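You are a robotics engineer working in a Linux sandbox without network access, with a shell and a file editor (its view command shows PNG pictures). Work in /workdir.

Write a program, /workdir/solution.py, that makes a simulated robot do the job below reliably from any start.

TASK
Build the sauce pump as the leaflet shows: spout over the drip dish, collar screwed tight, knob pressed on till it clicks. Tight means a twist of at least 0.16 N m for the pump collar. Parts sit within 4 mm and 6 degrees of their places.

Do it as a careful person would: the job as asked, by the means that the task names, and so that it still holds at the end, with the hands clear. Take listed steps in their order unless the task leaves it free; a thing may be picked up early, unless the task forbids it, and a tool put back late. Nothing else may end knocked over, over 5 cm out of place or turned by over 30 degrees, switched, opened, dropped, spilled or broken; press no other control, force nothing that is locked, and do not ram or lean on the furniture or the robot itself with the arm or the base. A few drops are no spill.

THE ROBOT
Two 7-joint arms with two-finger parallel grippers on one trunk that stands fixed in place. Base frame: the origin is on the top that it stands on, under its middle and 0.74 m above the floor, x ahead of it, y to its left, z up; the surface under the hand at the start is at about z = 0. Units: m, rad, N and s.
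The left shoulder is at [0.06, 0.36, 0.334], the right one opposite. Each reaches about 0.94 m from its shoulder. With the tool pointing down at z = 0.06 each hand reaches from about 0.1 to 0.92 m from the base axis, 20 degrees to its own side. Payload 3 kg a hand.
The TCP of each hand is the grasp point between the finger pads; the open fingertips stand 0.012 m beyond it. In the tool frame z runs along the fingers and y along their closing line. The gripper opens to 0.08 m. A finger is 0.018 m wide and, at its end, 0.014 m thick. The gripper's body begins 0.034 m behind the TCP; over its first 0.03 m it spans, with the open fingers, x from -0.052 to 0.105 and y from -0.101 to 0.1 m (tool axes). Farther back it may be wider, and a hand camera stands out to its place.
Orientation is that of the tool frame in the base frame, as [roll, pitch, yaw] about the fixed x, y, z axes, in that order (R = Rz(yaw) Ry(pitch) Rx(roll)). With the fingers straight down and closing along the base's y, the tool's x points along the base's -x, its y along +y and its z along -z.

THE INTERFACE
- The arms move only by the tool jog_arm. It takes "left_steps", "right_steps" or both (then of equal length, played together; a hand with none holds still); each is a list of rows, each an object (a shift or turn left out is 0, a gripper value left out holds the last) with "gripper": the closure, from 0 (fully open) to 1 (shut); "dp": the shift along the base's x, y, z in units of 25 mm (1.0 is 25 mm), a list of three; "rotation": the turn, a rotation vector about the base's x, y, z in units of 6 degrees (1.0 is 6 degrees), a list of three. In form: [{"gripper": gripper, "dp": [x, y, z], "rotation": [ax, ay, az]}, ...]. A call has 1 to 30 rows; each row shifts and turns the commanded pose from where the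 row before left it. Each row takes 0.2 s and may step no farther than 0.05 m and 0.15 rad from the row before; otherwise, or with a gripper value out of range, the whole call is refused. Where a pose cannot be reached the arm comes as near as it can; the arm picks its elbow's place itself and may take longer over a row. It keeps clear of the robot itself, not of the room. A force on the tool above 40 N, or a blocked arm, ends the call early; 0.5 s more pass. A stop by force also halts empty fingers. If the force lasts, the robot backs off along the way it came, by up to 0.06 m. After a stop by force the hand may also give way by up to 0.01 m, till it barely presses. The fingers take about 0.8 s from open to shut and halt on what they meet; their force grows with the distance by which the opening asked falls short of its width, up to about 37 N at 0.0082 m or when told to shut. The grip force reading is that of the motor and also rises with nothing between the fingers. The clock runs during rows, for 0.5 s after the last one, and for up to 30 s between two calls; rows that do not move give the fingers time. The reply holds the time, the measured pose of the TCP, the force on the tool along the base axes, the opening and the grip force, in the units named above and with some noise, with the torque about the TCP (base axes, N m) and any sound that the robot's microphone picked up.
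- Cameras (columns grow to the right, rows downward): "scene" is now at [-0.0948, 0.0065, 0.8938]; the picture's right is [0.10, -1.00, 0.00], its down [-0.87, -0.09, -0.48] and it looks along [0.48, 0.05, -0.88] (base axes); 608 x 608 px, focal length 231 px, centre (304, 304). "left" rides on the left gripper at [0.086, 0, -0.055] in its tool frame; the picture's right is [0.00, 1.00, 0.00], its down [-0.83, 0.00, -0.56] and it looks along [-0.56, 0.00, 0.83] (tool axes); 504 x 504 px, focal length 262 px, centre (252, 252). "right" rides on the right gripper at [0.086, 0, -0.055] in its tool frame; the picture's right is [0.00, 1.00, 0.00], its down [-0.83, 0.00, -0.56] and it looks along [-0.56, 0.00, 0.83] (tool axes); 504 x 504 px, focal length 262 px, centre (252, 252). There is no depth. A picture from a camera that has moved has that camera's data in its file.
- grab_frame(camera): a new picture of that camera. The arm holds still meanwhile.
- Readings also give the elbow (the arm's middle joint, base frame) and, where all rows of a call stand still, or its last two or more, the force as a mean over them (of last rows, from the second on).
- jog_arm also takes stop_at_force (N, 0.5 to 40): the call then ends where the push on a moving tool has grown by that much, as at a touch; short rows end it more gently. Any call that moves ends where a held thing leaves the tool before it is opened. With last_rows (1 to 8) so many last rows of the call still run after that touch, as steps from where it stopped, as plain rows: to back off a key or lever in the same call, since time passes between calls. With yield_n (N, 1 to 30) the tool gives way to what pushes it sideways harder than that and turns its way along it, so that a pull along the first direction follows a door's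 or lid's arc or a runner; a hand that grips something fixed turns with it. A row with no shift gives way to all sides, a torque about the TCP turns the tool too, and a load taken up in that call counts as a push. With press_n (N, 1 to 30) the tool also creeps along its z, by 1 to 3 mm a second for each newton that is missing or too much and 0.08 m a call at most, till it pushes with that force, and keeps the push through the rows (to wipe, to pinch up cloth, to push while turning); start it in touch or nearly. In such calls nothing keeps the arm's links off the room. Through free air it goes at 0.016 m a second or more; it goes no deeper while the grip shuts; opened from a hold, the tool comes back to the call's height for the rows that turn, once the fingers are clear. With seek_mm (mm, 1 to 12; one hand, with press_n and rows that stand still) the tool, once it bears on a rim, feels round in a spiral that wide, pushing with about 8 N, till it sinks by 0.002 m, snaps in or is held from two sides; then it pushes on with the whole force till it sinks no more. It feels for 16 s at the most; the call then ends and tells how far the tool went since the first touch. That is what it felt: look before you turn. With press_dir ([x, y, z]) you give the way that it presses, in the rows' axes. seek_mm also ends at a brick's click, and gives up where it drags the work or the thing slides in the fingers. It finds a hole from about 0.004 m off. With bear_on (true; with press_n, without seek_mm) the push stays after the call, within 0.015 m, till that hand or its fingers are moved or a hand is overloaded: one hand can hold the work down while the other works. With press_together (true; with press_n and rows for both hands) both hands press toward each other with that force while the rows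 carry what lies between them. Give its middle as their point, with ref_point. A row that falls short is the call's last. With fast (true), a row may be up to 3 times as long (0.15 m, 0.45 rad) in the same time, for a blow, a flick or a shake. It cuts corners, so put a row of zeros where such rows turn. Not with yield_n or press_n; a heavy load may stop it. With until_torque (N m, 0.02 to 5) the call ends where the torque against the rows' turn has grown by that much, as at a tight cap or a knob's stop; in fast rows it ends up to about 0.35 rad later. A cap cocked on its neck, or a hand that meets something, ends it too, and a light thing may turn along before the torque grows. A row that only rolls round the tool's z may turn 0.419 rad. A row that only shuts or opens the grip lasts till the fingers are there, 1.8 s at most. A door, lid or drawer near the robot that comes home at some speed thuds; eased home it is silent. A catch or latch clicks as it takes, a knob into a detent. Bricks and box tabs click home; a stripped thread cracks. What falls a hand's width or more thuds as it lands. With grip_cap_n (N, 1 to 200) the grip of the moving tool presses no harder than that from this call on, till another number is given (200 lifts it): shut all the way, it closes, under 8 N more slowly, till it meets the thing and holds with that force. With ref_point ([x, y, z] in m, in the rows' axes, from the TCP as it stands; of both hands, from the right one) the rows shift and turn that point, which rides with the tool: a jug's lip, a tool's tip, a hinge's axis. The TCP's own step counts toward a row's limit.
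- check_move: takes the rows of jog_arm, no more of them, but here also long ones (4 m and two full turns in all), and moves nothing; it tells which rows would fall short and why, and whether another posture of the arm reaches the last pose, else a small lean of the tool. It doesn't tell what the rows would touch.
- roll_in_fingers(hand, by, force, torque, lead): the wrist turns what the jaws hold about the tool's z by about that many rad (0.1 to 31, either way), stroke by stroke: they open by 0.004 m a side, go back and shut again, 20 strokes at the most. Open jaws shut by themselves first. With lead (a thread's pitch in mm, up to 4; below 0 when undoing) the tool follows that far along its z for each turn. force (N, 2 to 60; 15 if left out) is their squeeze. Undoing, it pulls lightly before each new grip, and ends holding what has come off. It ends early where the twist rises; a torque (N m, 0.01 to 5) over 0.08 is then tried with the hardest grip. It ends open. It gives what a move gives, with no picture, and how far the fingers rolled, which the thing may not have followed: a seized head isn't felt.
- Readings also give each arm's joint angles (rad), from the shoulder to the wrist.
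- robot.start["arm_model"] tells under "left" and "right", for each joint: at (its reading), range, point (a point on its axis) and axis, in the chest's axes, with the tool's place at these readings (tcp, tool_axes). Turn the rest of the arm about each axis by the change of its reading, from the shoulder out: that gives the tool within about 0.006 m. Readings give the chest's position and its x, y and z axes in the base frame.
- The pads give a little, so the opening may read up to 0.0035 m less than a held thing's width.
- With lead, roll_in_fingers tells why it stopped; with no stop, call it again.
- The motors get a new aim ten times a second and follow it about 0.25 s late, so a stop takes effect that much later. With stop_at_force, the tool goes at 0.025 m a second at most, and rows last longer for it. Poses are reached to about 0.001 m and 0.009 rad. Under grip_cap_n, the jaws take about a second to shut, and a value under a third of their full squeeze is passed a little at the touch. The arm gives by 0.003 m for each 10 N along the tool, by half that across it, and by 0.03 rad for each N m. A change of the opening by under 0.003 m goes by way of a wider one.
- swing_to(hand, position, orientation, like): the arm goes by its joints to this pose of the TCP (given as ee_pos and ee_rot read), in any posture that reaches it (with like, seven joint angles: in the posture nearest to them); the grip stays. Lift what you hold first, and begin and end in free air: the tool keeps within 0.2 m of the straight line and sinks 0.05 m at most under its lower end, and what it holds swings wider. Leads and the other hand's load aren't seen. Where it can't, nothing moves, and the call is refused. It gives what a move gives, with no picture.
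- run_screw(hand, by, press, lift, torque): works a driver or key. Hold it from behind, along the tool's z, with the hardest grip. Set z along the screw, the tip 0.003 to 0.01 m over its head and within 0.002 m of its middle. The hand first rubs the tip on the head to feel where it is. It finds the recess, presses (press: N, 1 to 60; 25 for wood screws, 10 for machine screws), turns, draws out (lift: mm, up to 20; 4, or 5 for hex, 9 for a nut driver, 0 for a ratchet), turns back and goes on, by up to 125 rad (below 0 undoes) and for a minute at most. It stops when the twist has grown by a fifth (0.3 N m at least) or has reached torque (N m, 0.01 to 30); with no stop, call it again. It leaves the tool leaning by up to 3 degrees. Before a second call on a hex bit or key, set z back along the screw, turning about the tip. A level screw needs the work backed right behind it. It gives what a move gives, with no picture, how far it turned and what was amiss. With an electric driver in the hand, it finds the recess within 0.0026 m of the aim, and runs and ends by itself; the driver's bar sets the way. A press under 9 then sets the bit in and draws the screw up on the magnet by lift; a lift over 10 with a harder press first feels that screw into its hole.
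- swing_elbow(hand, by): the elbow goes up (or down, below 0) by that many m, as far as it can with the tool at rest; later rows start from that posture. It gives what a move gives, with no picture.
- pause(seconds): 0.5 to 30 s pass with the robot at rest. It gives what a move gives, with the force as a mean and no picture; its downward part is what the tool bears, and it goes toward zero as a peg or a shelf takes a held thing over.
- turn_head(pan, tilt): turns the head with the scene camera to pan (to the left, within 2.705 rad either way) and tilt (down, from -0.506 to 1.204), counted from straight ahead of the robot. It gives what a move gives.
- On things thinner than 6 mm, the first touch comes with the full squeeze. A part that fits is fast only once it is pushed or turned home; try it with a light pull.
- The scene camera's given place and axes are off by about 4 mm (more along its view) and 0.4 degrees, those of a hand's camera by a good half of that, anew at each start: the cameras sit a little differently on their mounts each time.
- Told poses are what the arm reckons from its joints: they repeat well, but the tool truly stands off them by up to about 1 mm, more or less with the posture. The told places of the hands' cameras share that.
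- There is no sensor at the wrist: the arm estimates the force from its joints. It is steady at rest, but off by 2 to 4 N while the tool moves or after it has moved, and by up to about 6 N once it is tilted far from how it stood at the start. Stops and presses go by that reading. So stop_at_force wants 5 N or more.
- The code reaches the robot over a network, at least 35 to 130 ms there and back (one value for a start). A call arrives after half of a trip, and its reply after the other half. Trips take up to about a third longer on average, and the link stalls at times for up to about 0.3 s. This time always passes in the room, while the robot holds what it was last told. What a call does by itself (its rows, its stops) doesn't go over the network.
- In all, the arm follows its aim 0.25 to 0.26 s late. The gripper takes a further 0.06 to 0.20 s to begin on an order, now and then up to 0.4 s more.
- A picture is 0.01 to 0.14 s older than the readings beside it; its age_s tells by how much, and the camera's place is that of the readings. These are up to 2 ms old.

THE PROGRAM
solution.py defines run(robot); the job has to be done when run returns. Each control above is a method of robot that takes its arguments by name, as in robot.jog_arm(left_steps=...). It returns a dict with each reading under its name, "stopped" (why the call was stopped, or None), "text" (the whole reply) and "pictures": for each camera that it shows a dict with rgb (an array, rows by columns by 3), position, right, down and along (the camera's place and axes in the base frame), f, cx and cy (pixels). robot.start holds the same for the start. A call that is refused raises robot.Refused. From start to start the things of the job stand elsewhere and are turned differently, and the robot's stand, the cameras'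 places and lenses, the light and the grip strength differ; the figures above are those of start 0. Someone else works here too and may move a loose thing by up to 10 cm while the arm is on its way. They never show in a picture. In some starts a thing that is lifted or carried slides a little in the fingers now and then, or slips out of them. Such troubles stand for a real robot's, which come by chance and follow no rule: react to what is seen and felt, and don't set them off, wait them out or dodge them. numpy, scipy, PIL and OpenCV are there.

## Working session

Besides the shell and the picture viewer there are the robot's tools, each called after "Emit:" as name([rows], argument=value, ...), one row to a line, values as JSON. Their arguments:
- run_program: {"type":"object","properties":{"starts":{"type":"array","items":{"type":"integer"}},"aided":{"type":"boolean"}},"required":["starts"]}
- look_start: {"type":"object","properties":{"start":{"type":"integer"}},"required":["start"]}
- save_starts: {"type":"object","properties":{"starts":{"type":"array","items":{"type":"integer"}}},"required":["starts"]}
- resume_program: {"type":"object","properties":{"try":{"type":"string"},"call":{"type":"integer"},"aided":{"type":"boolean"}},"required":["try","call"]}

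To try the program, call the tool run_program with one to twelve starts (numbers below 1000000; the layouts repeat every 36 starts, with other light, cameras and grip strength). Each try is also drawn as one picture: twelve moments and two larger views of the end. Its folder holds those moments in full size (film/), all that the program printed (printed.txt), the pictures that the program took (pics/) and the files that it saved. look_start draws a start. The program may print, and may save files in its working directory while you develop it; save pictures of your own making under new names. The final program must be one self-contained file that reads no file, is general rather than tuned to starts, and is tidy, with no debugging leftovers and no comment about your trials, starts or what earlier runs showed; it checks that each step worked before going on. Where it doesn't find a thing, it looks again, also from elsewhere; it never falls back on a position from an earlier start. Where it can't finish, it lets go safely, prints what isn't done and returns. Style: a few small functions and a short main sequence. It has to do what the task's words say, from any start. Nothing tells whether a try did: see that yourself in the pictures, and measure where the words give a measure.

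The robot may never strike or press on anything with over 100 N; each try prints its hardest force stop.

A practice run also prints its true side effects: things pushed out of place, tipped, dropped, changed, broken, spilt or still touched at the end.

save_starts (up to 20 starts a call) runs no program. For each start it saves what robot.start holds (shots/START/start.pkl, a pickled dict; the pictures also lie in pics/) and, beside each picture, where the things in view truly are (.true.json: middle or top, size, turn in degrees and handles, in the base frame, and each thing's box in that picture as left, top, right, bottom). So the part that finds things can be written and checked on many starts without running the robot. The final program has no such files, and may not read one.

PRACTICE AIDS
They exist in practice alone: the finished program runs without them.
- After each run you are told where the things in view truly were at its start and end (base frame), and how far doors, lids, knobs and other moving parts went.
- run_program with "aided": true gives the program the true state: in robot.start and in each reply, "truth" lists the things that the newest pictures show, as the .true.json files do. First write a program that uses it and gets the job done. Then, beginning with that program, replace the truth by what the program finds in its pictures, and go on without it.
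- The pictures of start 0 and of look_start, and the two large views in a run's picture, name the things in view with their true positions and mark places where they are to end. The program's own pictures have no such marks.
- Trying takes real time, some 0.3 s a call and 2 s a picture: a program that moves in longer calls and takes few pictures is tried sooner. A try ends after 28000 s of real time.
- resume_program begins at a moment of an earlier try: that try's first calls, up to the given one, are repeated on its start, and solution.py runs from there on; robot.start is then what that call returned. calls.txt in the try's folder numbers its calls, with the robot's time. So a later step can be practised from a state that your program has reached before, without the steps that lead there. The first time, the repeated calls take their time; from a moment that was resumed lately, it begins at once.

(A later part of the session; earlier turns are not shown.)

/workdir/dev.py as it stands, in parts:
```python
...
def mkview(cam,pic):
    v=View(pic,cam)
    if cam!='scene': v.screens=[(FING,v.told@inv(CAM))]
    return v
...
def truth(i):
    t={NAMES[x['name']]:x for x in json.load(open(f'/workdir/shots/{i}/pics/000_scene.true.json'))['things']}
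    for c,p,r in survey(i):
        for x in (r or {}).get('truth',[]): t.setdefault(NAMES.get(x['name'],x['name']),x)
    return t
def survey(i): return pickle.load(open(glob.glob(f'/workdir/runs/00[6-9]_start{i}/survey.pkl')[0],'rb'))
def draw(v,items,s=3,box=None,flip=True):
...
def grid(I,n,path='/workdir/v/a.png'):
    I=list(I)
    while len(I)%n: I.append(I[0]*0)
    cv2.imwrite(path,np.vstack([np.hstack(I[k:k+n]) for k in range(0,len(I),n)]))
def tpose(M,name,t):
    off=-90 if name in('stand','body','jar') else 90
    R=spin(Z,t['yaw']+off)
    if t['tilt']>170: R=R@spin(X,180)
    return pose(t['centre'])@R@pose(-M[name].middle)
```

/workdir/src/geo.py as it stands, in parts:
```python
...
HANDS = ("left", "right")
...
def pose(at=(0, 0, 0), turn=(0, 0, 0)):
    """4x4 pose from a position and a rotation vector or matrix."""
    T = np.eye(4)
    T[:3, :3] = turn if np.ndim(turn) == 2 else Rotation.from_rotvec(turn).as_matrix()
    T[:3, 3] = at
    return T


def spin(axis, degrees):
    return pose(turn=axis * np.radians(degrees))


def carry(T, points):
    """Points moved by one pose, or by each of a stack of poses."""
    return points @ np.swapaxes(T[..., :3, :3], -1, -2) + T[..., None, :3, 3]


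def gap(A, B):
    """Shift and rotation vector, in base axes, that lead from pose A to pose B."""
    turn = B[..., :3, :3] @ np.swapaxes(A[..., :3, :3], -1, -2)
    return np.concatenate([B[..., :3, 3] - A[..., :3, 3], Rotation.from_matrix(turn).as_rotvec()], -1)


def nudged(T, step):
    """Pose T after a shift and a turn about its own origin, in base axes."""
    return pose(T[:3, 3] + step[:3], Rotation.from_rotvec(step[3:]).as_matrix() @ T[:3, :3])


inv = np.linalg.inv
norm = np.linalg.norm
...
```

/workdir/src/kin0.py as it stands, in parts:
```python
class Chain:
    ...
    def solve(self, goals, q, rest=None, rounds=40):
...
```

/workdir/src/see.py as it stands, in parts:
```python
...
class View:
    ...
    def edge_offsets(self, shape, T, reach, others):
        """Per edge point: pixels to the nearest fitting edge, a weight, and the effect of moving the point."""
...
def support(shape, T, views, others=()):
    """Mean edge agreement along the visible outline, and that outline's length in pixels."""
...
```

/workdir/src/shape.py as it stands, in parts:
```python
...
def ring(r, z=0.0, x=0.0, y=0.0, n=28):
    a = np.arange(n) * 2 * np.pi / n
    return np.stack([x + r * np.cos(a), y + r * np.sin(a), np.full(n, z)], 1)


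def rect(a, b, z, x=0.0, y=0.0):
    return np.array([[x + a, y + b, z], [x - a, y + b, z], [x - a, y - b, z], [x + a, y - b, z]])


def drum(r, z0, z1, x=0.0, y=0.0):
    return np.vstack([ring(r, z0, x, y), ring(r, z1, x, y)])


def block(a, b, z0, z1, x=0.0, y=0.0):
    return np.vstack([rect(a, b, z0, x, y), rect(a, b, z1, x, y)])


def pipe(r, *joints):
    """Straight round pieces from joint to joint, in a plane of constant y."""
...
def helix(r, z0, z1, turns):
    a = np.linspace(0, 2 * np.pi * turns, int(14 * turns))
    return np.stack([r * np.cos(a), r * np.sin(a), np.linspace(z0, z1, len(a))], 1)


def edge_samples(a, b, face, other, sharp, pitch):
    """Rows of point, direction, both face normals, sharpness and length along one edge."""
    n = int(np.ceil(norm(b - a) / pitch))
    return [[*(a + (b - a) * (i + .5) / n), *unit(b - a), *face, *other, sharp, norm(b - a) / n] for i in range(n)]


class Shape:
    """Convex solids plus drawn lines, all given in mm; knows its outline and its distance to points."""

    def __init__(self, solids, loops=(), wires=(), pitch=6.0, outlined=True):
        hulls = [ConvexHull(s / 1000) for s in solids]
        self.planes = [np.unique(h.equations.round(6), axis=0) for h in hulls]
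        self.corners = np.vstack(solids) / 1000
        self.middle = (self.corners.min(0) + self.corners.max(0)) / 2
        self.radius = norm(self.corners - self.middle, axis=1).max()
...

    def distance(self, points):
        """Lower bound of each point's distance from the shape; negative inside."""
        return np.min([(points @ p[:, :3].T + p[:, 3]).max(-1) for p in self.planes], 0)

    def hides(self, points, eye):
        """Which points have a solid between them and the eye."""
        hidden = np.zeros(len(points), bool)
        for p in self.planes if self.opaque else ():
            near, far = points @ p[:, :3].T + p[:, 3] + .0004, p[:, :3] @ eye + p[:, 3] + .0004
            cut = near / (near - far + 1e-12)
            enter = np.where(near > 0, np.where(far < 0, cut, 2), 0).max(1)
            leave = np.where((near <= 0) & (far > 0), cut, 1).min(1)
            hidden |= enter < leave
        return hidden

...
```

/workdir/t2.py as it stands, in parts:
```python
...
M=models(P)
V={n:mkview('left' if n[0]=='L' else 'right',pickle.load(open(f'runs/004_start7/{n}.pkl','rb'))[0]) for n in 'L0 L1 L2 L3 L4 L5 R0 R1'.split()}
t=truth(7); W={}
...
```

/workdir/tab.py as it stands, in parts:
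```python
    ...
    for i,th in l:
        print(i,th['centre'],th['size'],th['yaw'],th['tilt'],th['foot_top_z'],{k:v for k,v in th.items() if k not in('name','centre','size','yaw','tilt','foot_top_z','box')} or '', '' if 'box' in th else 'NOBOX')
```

View /workdir/v/a.png

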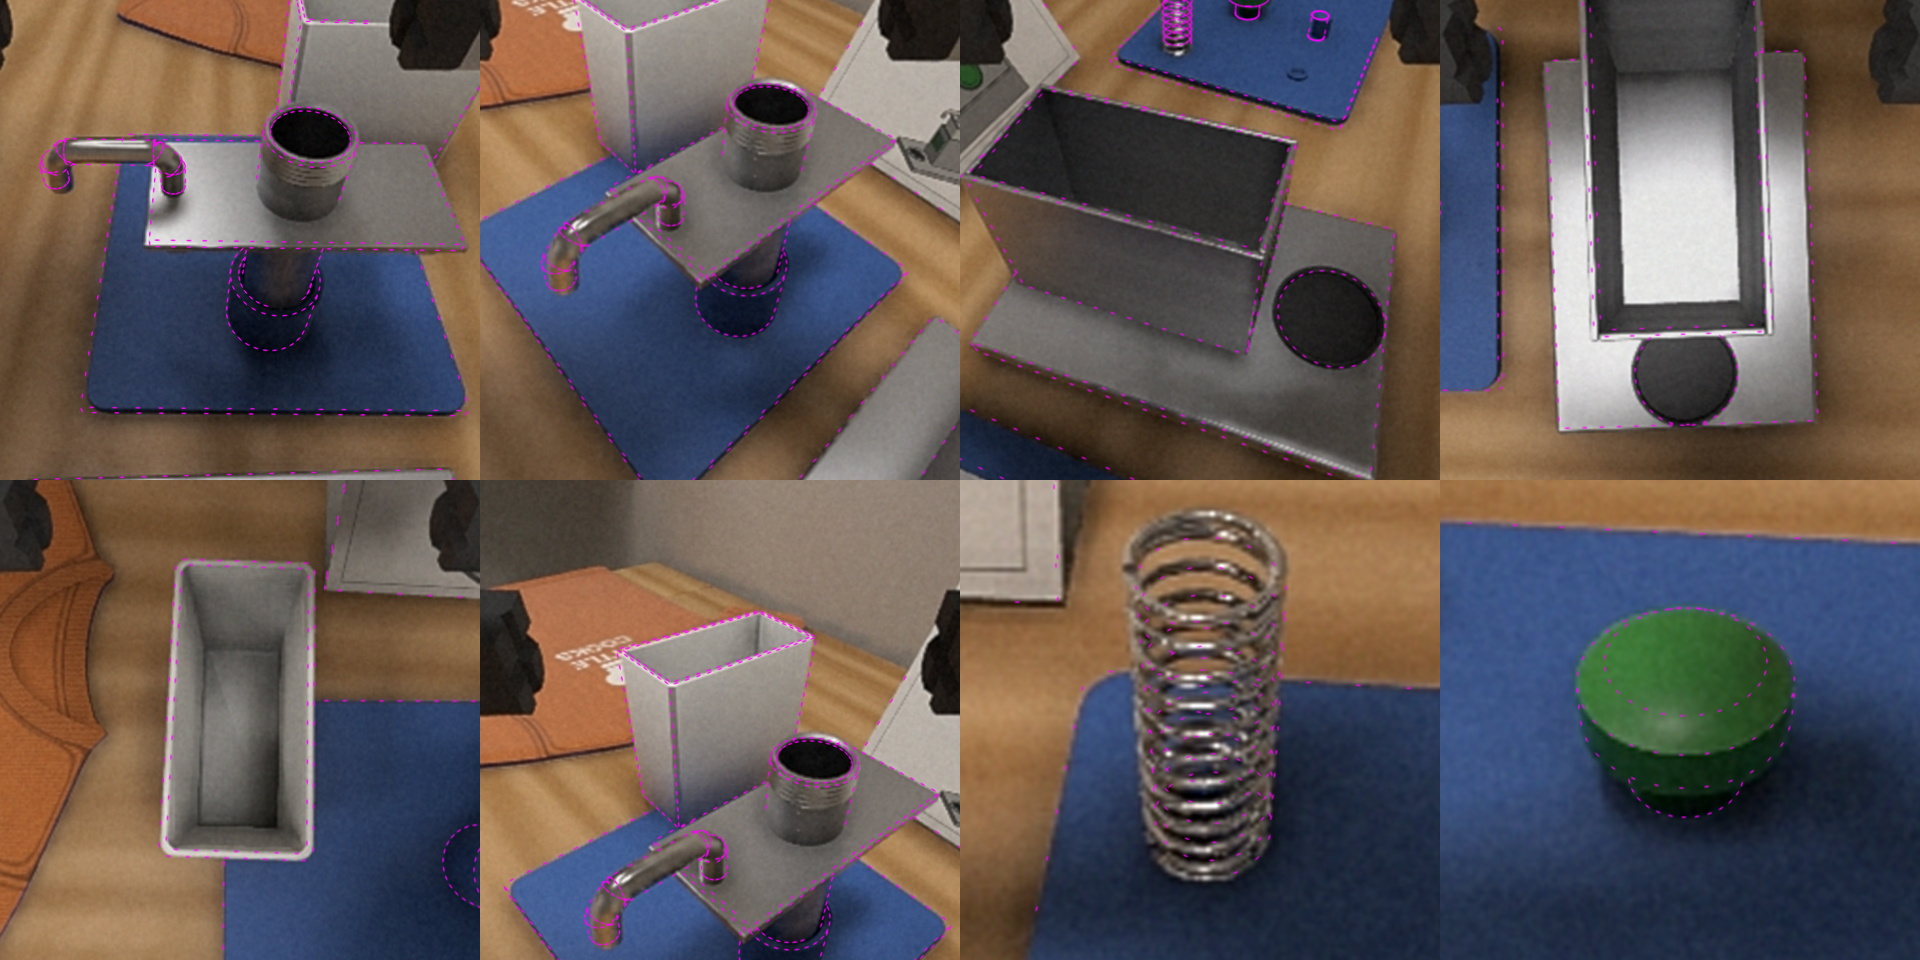

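```bash
cd /workdir; python3 - <<'E'
s=open('src/shape.py').read()
a=s.index('class Shape:'); b=s.index('    def distance')
s=s[:a]+'''def hull_edges(hull, pitch):
    rows = []
    for f, k in np.argwhere(hull.neighbors > np.arange(len(hull.neighbors))[:, None]):
        face, other = hull.equations[[f, hull.neighbors[f, k]], :3]
        if face @ other < .9999:
            rows += edge_samples(*hull.points[np.delete(hull.simplices[f], k)], face, other, face @ other < .75, pitch)
    return rows


class Shape:
    """A thing's form, given in mm: convex solids, round pipes, drawn loops, thin wires and unseen bulk."""

    def __init__(self, solids=(), pipes=(), loops=(), wires=(), bulk=(), pitch=6):
        hulls, pitch = [ConvexHull(s / 1000) for s in (*solids, *pipes, *bulk)], pitch / 1000
        self.planes = [np.unique(h.equations.round(6), axis=0) for h in hulls]
        self.opaque = self.planes[:len(solids)]
        self.corners = np.vstack([h.points for h in hulls])
        self.middle = (self.corners.min(0) + self.corners.max(0)) / 2
        self.radius = norm(self.corners - self.middle, axis=1).max()
        edges = [hull_edges(h, pitch) for h in hulls]
        self.skin = np.array(sum(edges, []))[:, :3]
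        rows = sum(edges[:len(solids)], [])
        rows += [row for row in sum(edges[len(solids):len(solids) + len(pipes)], []) if not row[12]]
        for points, face in loops:
            for a, b in zip(points / 1000, np.roll(points, 1, 0) / 1000):
                rows += edge_samples(a, b, face, face, True, pitch)
        for points in wires:
            for a, b in zip(points[1:] / 1000, points[:-1] / 1000):
                rows += edge_samples(a, b, 0 * X, 0 * X, True, pitch)
        self.edges = np.array(rows)

'''+s[b:]
s=s.replace("for p in self.planes if self.opaque else ():","for p in self.opaque:")
open('src/shape.py','w').write(s)
E
cat > models_p.py <<'E'
P=dict(sb=12,sa=64,sw=33,si=3,sx=28,dr=28,dx=100,dz=15,sh=100,sA=100,sB=70,
 ja=60,jb=29,ja0=55,jb0=24,jw=3,jh=115,
 br=17.5,bt=18,bi=15,bp0=105,bp1=109,spx=52,spz=130,spe=100,spb=110,spr=5,spk=7,bh=140,bA=60,bB=29,
 pr=14,ph=12,rr=6,rh=92,tr=4,pH=104,
 cr=23,ch=18,ci=6.5,
 kr=11,kh=13,kR=19,k1=17,k2=25,k3=28,ki=4,
 hr=11.8,hn=11,h0=1.2,h1=73.8,
 ba=100,bb=105,bz=8,cupx=0.1,cupy=-50,cupr=23.5,cupi=19,cuph=48,pegx=-50,pegy=0.1,pegr=7,
 la=210,lx0=-96,lx1=60,lh_=265,
 qa=50,qb=120,qh=20,qy=90,qr=5)
import os,json
if os.path.exists('/workdir/P.json'): P.update(json.load(open('/workdir/P.json')))
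def models(P,only=None):
    globals().update(P); M={}
    M['stand']=lambda:Shape([block(sA,sB,0,sb,sx),block(sa,sw,sb,sh)],loops=[(rect(sa-si,sw-si,sh),Z),(ring(dr,dz,dx),Z)],pitch=9.7)
    M['jar']=lambda:Shape([np.vstack([rect(ja0,jb0,0),rect(ja,jb,jh)])],loops=[(rect(ja-jw,jb-jw,jh),Z)],pitch=7.7)
    M['body']=lambda:Shape([drum(br,0,bh),block(bA,bB,bp0,bp1)],pipe(spr,(spx,0,bp1),(spx,0,spz-spk),(spx+spk,0,spz),(spe-spk,0,spz),(spe,0,spz-spk),(spe,0,spb)),[(ring(bi,bh),Z)],pitch=6.3)
    M['ball']=lambda:Shape([np.vstack([ring(8*np.cos(a),8+8*np.sin(a),n=16) for a in np.linspace(-1.4,1.4,9)])])
    M['spring']=lambda:Shape(wires=[helix(hr,h0,h1,hn),helix(hr,h0,h0,1),helix(hr,h1,h1,1)],bulk=[drum(13,0,75)],pitch=7)
    M['plunger']=lambda:Shape([drum(pr,0,ph),drum(rr,ph,rh),drum(tr,rh,pH)],pitch=4.3)
    M['collar']=lambda:Shape([drum(cr,0,ch)],loops=[(ring(ci,ch),Z),(ring(18,0),-Z)],pitch=6.3)
    M['knob']=lambda:Shape([drum(kr,0,kh),np.vstack([ring(kr,kh),drum(kR,k1,k2),ring(10,k3),ring(3,29)])],loops=[(ring(ki,0),-Z)],pitch=6.3)
    M['jar board']=lambda:Shape([block(ba,bb,0,bz),drum(cupr,8,cuph,cupx,cupy)],loops=[(ring(cupi,cuph,cupx,cupy),Z)],pitch=12.1)
    M['parts board']=lambda:Shape([block(ba,bb,0,bz),drum(pegr,8,28,pegx,pegy)],pitch=12.1)
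    M['leaflet']=lambda:Shape([np.array([[x,y,z] for y in(-la,la) for x,z in((lx0,0),(lx0+3,0),(lx1,lh_),(lx1+3,lh_))])],bulk=[np.array([[x,y,z] for y in(-210,210) for x,z in((-96,0),(96,0),(96,265),(90,265))])],pitch=20.3)
    M['press']=lambda:Shape([block(qa,qb,0,qh),drum(qr,qh,102,0,qy),drum(qr,qh,102,0,-qy)],pitch=9.7)
    return {k:f() for k,f in M.items() if only is None or k in only}
E
cat > t3.py <<'E'
exec(open('dev.py').read())
M=models(P)
I=[]
for i,ks in ((1,[1,2,3,5,6,8]),(29,[0,10])):
    t=truth(i); S=survey(i)
    for k in ks:
        c,p,r=S[min(k,9)]
        v=mkview(c,p)
        items=[(M[n],tpose(M,n,t[n])) for n in M if n in t and t[n]['tilt'] in(0,180)]
        im=draw(v,items,1)
        I.append(cv2.resize(im,(504,504)) if c!='scene' else cv2.resize(draw(v,items,2,([.4,-.1,0],800)),(504,504),interpolation=cv2.INTER_AREA))
grid(I,4)
E
python3 t3.py
```

```text
(no output)
```

View /workdir/v/a.png

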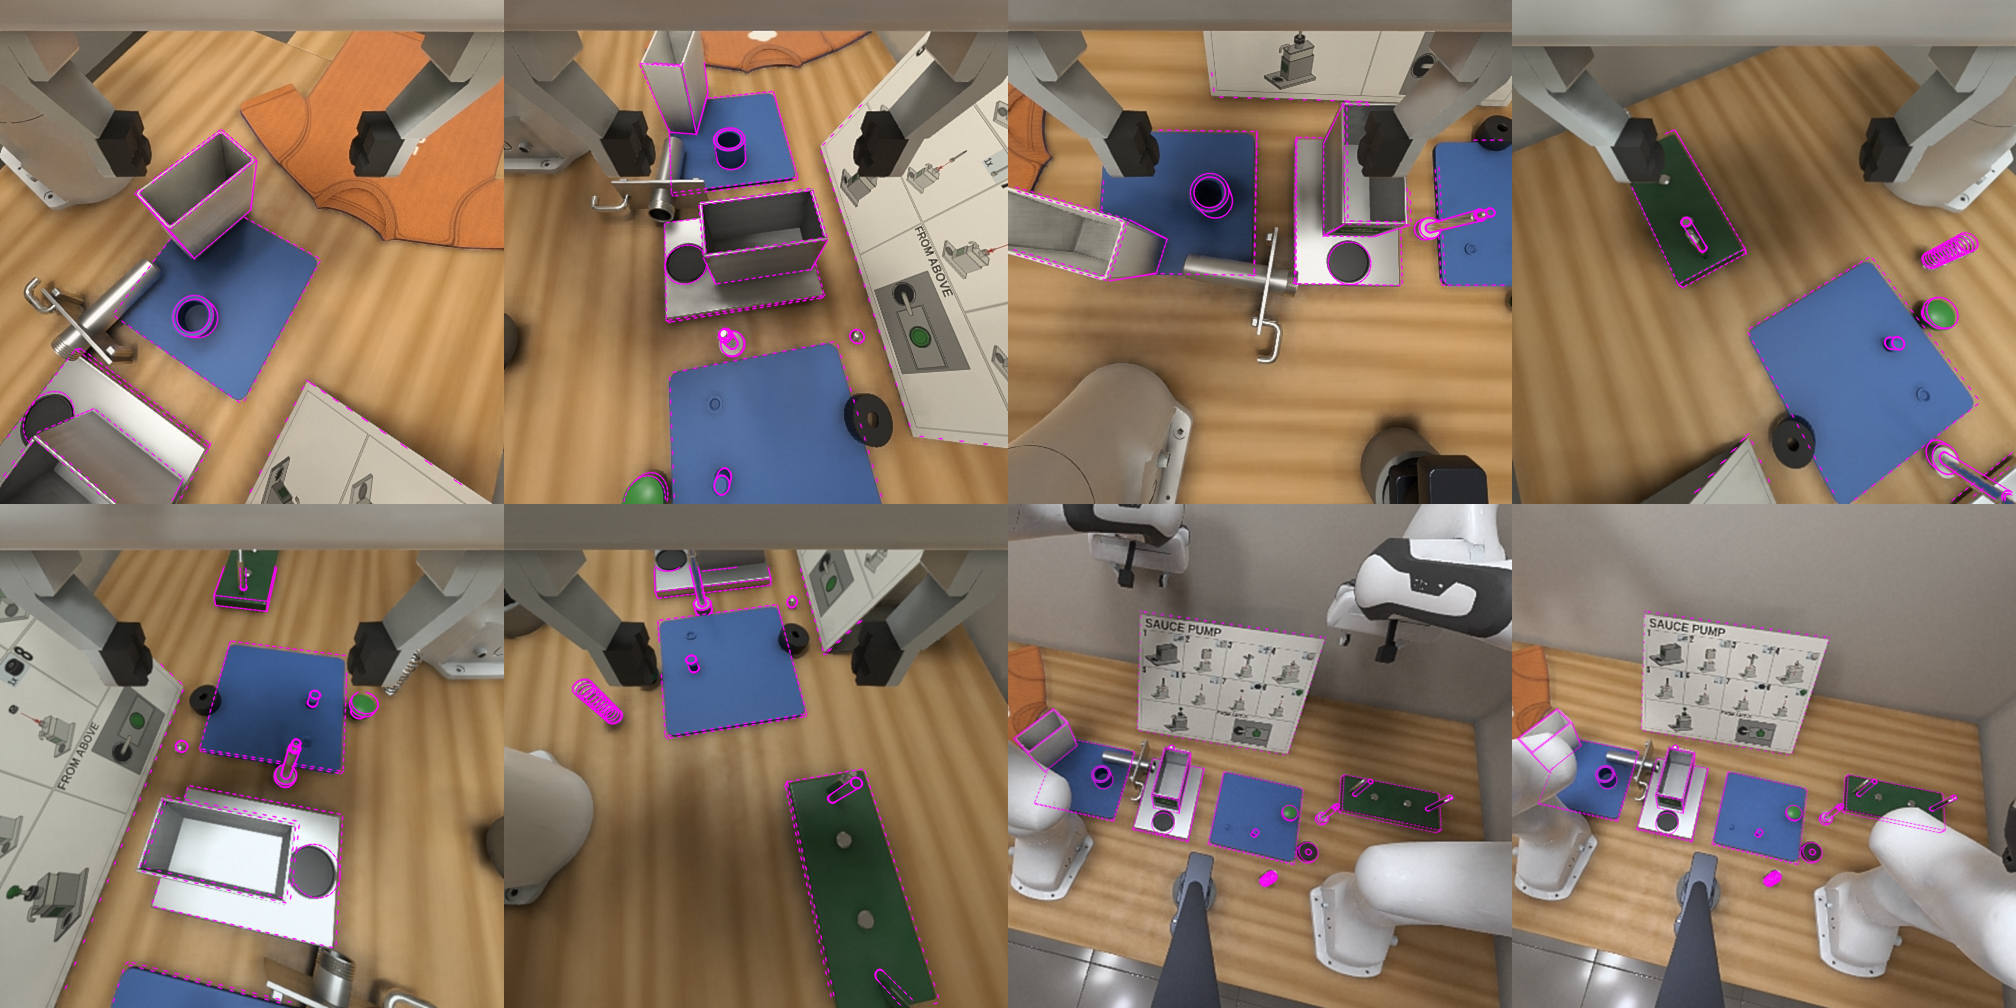

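```bash
cd /workdir; cat > dims.py <<'E'
exec(open('dev.py').read())
from scipy.spatial import cKDTree
import sys
P['qy']=P['qy'] if os.path.exists('P.json') else 98
fixed={'hn','la','sA','sB','sh','jh','bh','pH','lx0','lh_'}
own={'stand':'sb sa sw si sx dr dx dz sA sB sh','jar':'ja jb ja0 jb0 jw jh','body':'br bi bp0 bp1 spx spz spe spr spk bh bA bB','plunger':'pr ph rr rh tr pH','collar':'cr ch ci','knob':'kr kh kR k1 k2 k3','spring':'hr h0 h1 hn','jar board':'ba bb bz cupx cupy cupr cupi cuph','parts board':'ba bb bz pegx pegy pegr','leaflet':'la lx0 lx1','press':'qa qb qh qy','ball':''}
own={k:v.split() for k,v in own.items()}
keys=sorted({k for v in own.values() for k in v}); K={k:i for i,k in enumerate(keys)}
M=models(P)
data=[]
for i in [5,7,10,18,20,22,24,25,26,32,2,9,1,3,13,27]:
    t=truth(i); V=[mkview(c,p) for c,p,r in survey(i)[1:9]]
    if i==7: V+=[mkview('left' if n[0]=='L' else 'right',pickle.load(open(f'runs/004_start7/{n}.pkl','rb'))[0]) for n in 'L0 L1 L2 L3 L4 L5 R0 R1'.split()]
    if i==2: V+=[mkview('left' if n[0]=='L' else 'right',pickle.load(open(f'runs/005_start2/{n}.pkl','rb'))[0]) for n in 'L4 L5 R0 R2 R3 R4 R5 R6 R7'.split()]
    W={n:tpose(M,n,t[n]) for n in M if n in t and t[n]['tilt'] in(0,180)}
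    for n,T in W.items():
        if t[n]['tilt']==0: T[2,3]=t[n]['foot_top_z'][0]
        if n=='body': W[n]=pose(t[n]['centre'])@spin(Z,t[n]['yaw']-90)@pose([-.023,0,-.07])
        if n=='leaflet': W[n]=pose(np.array(t[n]['centre'])*[1,1,0])@spin(Z,t[n]['yaw']+90)
    if 'spring' in W:
        c=[fit(M['spring'],W['spring']@spin(Z,a),V,slack=(.002,.002,.001,.001,.001,.5)) for a in range(0,360,45)]
        b=max(c,key=lambda T:support(M['spring'],T,V)[0]); print(i,'spring spin',np.degrees(gap(W['spring'],b)[5]).round(),support(M['spring'],b,V)[0].round(2))
        W['spring']=pose(W['spring'][:3,3],Z*gap(np.eye(4),b)[5])
    data.append(dict(i=i,V=V,W=W,W0=dict(W),C={h:np.zeros(6) for h in HANDS}))
for it,reach in enumerate([3,3,2,2,1.5,1,1,1,1]):
    M=models(P); D={}
    for n in M:
        D[n]=[]
        for k in own[n]:
            e=models({**P,k:P[k]+.003},[n])[n].edges[:,:3]
            d,j=cKDTree(e).query(M[n].edges[:,:3]); dd=(e[j]-M[n].edges[:,:3])/.003; dd[d>1e-4]=0; D[n].append(dd)
    trees={n:cKDTree(M[n].edges[:,:3]) for n in M}
    HS=np.eye(len(keys))*.5; gS=np.zeros(len(keys)); keep=[]; res=[]
    for d in data:
        names=list(d['W']); N=12+3*len(names); H=np.zeros((N+len(keys),)*2); g=np.zeros(len(H))
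        for a,h in enumerate(HANDS):
            w=1/np.array([.002]*3+[.004]*3)**2; H[range(6*a,6*a+6),range(6*a,6*a+6)]+=w; g[6*a:6*a+6]-=w*d['C'][h]
        for a,n in enumerate(names):
            w=1/np.array([.0003,.0003,.005 if n!='spring' else .3])**2; s=slice(12+3*a,15+3*a); H[s,s]+=np.diag(w); g[s]+=w*gap(d['W'][n],d['W0'][n])[[0,1,5]]
            T=d['W'][n]; oth=[(M[m],d['W'][m]) for m in names if m!=n]
            for v in d['V']:
                f=v.edge_offsets(M[n],T,reach,oth)
                if not f: continue
                p,o,w,sl=f; J=np.zeros((len(p),len(H))); c=6*HANDS.index(v.camera)
                J[:,c:c+3]=-sl@v.T[:3,:3]; J[:,c+3:c+6]=-np.cross(p-v.T[:3,3],sl)@v.T[:3,:3]
                J[:,s]=np.column_stack([sl[:,:2],np.cross(p-T[:3,3],sl)[:,2]])
                idx=trees[n].query(carry(inv(T),p))[1]
                for k,dd in zip(own[n],D[n]): J[:,N+K[k]]=((dd[idx]@T[:3,:3].T)*sl).sum(1)
                H+=J.T@(w[:,None]*J); g+=J.T@(w*o); res.append(((w*o*o).sum(),w.sum()))
        A=inv(H[:N,:N]); B=H[:N,N:]
        HS+=H[N:,N:]-B.T@A@B; gS+=g[N:]-B.T@A@g[:N]; keep.append((A,B,g[:N],names))
    for k in fixed: 
        if k in K and (it<3 or k in('hn',)): HS[K[k],K[k]]+=1e7
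    dp=np.linalg.solve(HS,gS)*(it>0)
    for k in keys: P[k]+=float(dp[K[k]])
    for d,(A,B,g,names) in zip(data,keep):
        x=A@(g-B@dp)
        for a,h in enumerate(HANDS): d['C'][h]+=x[6*a:6*a+6]
        for v in d['V']: v.T=v.told@pose(*d['C'][v.camera].reshape(2,3))
        for a,n in enumerate(names): u=x[12+3*a:15+3*a]; d['W'][n]=nudged(d['W'][n],np.array([u[0],u[1],0,0,0,u[2]]))
    r=np.sum(res,0); print(it,np.sqrt(r[0]/r[1]).round(3),r[1].round())
print({k:round(P[k],1) for k in keys})
C=np.array([d['C'][h] for d in data for h in HANDS])*1000; print(C.mean(0),C.std(0))
json.dump(P,open('P.json','w')); pickle.dump({d['i']:(d['C'],d['W']) for d in data},open('cal.pkl','wb'))
E
time python3 dims.py
```

```text
5 spring spin 178.0 0.46
7 spring spin 70.0 0.39
18 spring spin -33.0 0.39
22 spring spin -6.0 0.35
24 spring spin 77.0 0.41
25 spring spin 160.0 0.39
26 spring spin -104.0 0.36
2 spring spin 82.0 0.39
9 spring spin -17.0 0.38
1 spring spin -10.0 0.34
3 spring spin 39.0 0.3
27 spring spin -2.0 0.35
0 1.627 39639.0
1 1.371 42562.0
2 0.939 41752.0
3 0.9 42284.0
4 0.738 40622.0
5 0.591 36407.0
6 0.571 36869.0
7 0.56 37148.0
8 0.555 37299.0
{'bA': 61.9, 'bB': 29.1, 'ba': 99.8, 'bb': 104.7, 'bh': 138.5, 'bi': 14.3, 'bp0': 106.1, 'bp1': 106.2, 'br': 14.4, 'bz': 6.5, 'ch': 17.0, 'ci': 6.9, 'cr': 23.2, 'cuph': 46.5, 'cupi': 17.7, 'cupr': 24.1, 'cupx': -0.1, 'cupy': -49.8, 'dr': 28.1, 'dx': 97.4, 'dz': 16.9, 'h0': 0.7, 'h1': 74.6, 'hn': 11.0, 'hr': 12.0, 'ja': 59.8, 'ja0': 56.9, 'jb': 28.9, 'jb0': 26.4, 'jh': 114.8, 'jw': 2.9, 'k1': 15.4, 'k2': 24.2, 'k3': 28.4, 'kR': 19.0, 'kh': 12.9, 'kr': 11.1, 'la': 210.3, 'lx0': -94.4, 'lx1': 40.9, 'pH': 103.3, 'pegr': 7.4, 'pegx': -50.1, 'pegy': 0.9, 'ph': 14.6, 'pr': 14.2, 'qa': 49.2, 'qb': 118.9, 'qh': 17.5, 'qy': 100.3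, 'rh': 90.9, 'rr': 5.6, 'sA': 98.3, 'sB': 68.4, 'sa': 63.2, 'sb': 13.1, 'sh': 98.1, 'si': 1.7, 'spe': 97.6, 'spk': 5.8, 'spr': 4.8, 'spx': 52.0, 'spz': 127.8, 'sw': 32.3, 'sx': 29.1, 'tr': 3.5}
[-0.1748  0.0906  0.2938 -0.6477 -0.112  -0.6789] [1.4911 1.3987 2.477  2.8698 2.005  3.1589]
real	0m29.748s
user	0m43.923s
sys	0m1.003s
```

```bash
cd /workdir; cat > t4.py <<'E'
exec(open('dev.py').read())
P.update(br=17,bh=140,bp0=106,bp1=109,bA=60,spe=100,spz=129,bi=15)
M=models(P); cal=pickle.load(open('cal.pkl','rb'))
def V(run,i,ns):
    o={}
    for n in ns.split():
        v=mkview('left' if n[0]=='L' else 'right',pickle.load(open(f'runs/{run}/{n}.pkl','rb'))[0]); v.T=v.told@pose(*cal[i][0][v.camera].reshape(2,3)); o[n]=v
    return o
A=V('005_start2',2,'L0 L1 L2 L3 R6 R7 R0 R5'); B=V('004_start7',7,'L0 L1 L2 L3 L4')
T=pose([.269,.247,.033])@spin(Z,4)@spin(X,-83)@pose([-.023,0,-.07])
vs=[A[k] for k in 'L0 L1 L2 L3'.split()]
T=fit(M['body'],T,vs,reaches=(8,6,4,4,3,3,2,2,1,1)); print(T,support(M['body'],T,vs))
T7=fit(M['body'],cal[7][1]['body'],list(B.values())); print(T7)
c=carry(T,np.array([[.02,0,.09]]))[0]
W=cal[2][1]
I=[draw(A['L0'],[(M['body'],T)],2.8,(c,660)),draw(A['L3'],[(M['body'],T)],4,(c,660)),draw(B['L1'],[(M['body'],T7)],3,([.32,.24,.12],660)),
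 draw(B['L4'],[(M['stand'],cal[7][1]['stand'])],4,([.29,.085,.09],660)),draw(A['R0'],[(M['knob'],W['knob'])],7,([.496,-.22,.015],660)),draw(A['R5'],[(M[n],W[n]) for n in ('plunger','collar')],5,([.324,-.094,.07],660))]
grid(I,3)
E
python3 t4.py
```

```text
[[ 0.9976 -0.0104 -0.0691  0.2524]
 [ 0.0699  0.1501  0.9862  0.1765]
 [ 0.0001 -0.9886  0.1505  0.0175]
 [ 0.      0.      0.      1.    ]] (np.float64(0.6813910203216231), np.float64(3647.94500470214))
[[-1.     -0.0033  0.0022  0.3315]
 [ 0.0033 -0.9999  0.0133  0.2392]
 [ 0.0022  0.0133  0.9999  0.006 ]
 [ 0.      0.      0.      1.    ]]
```

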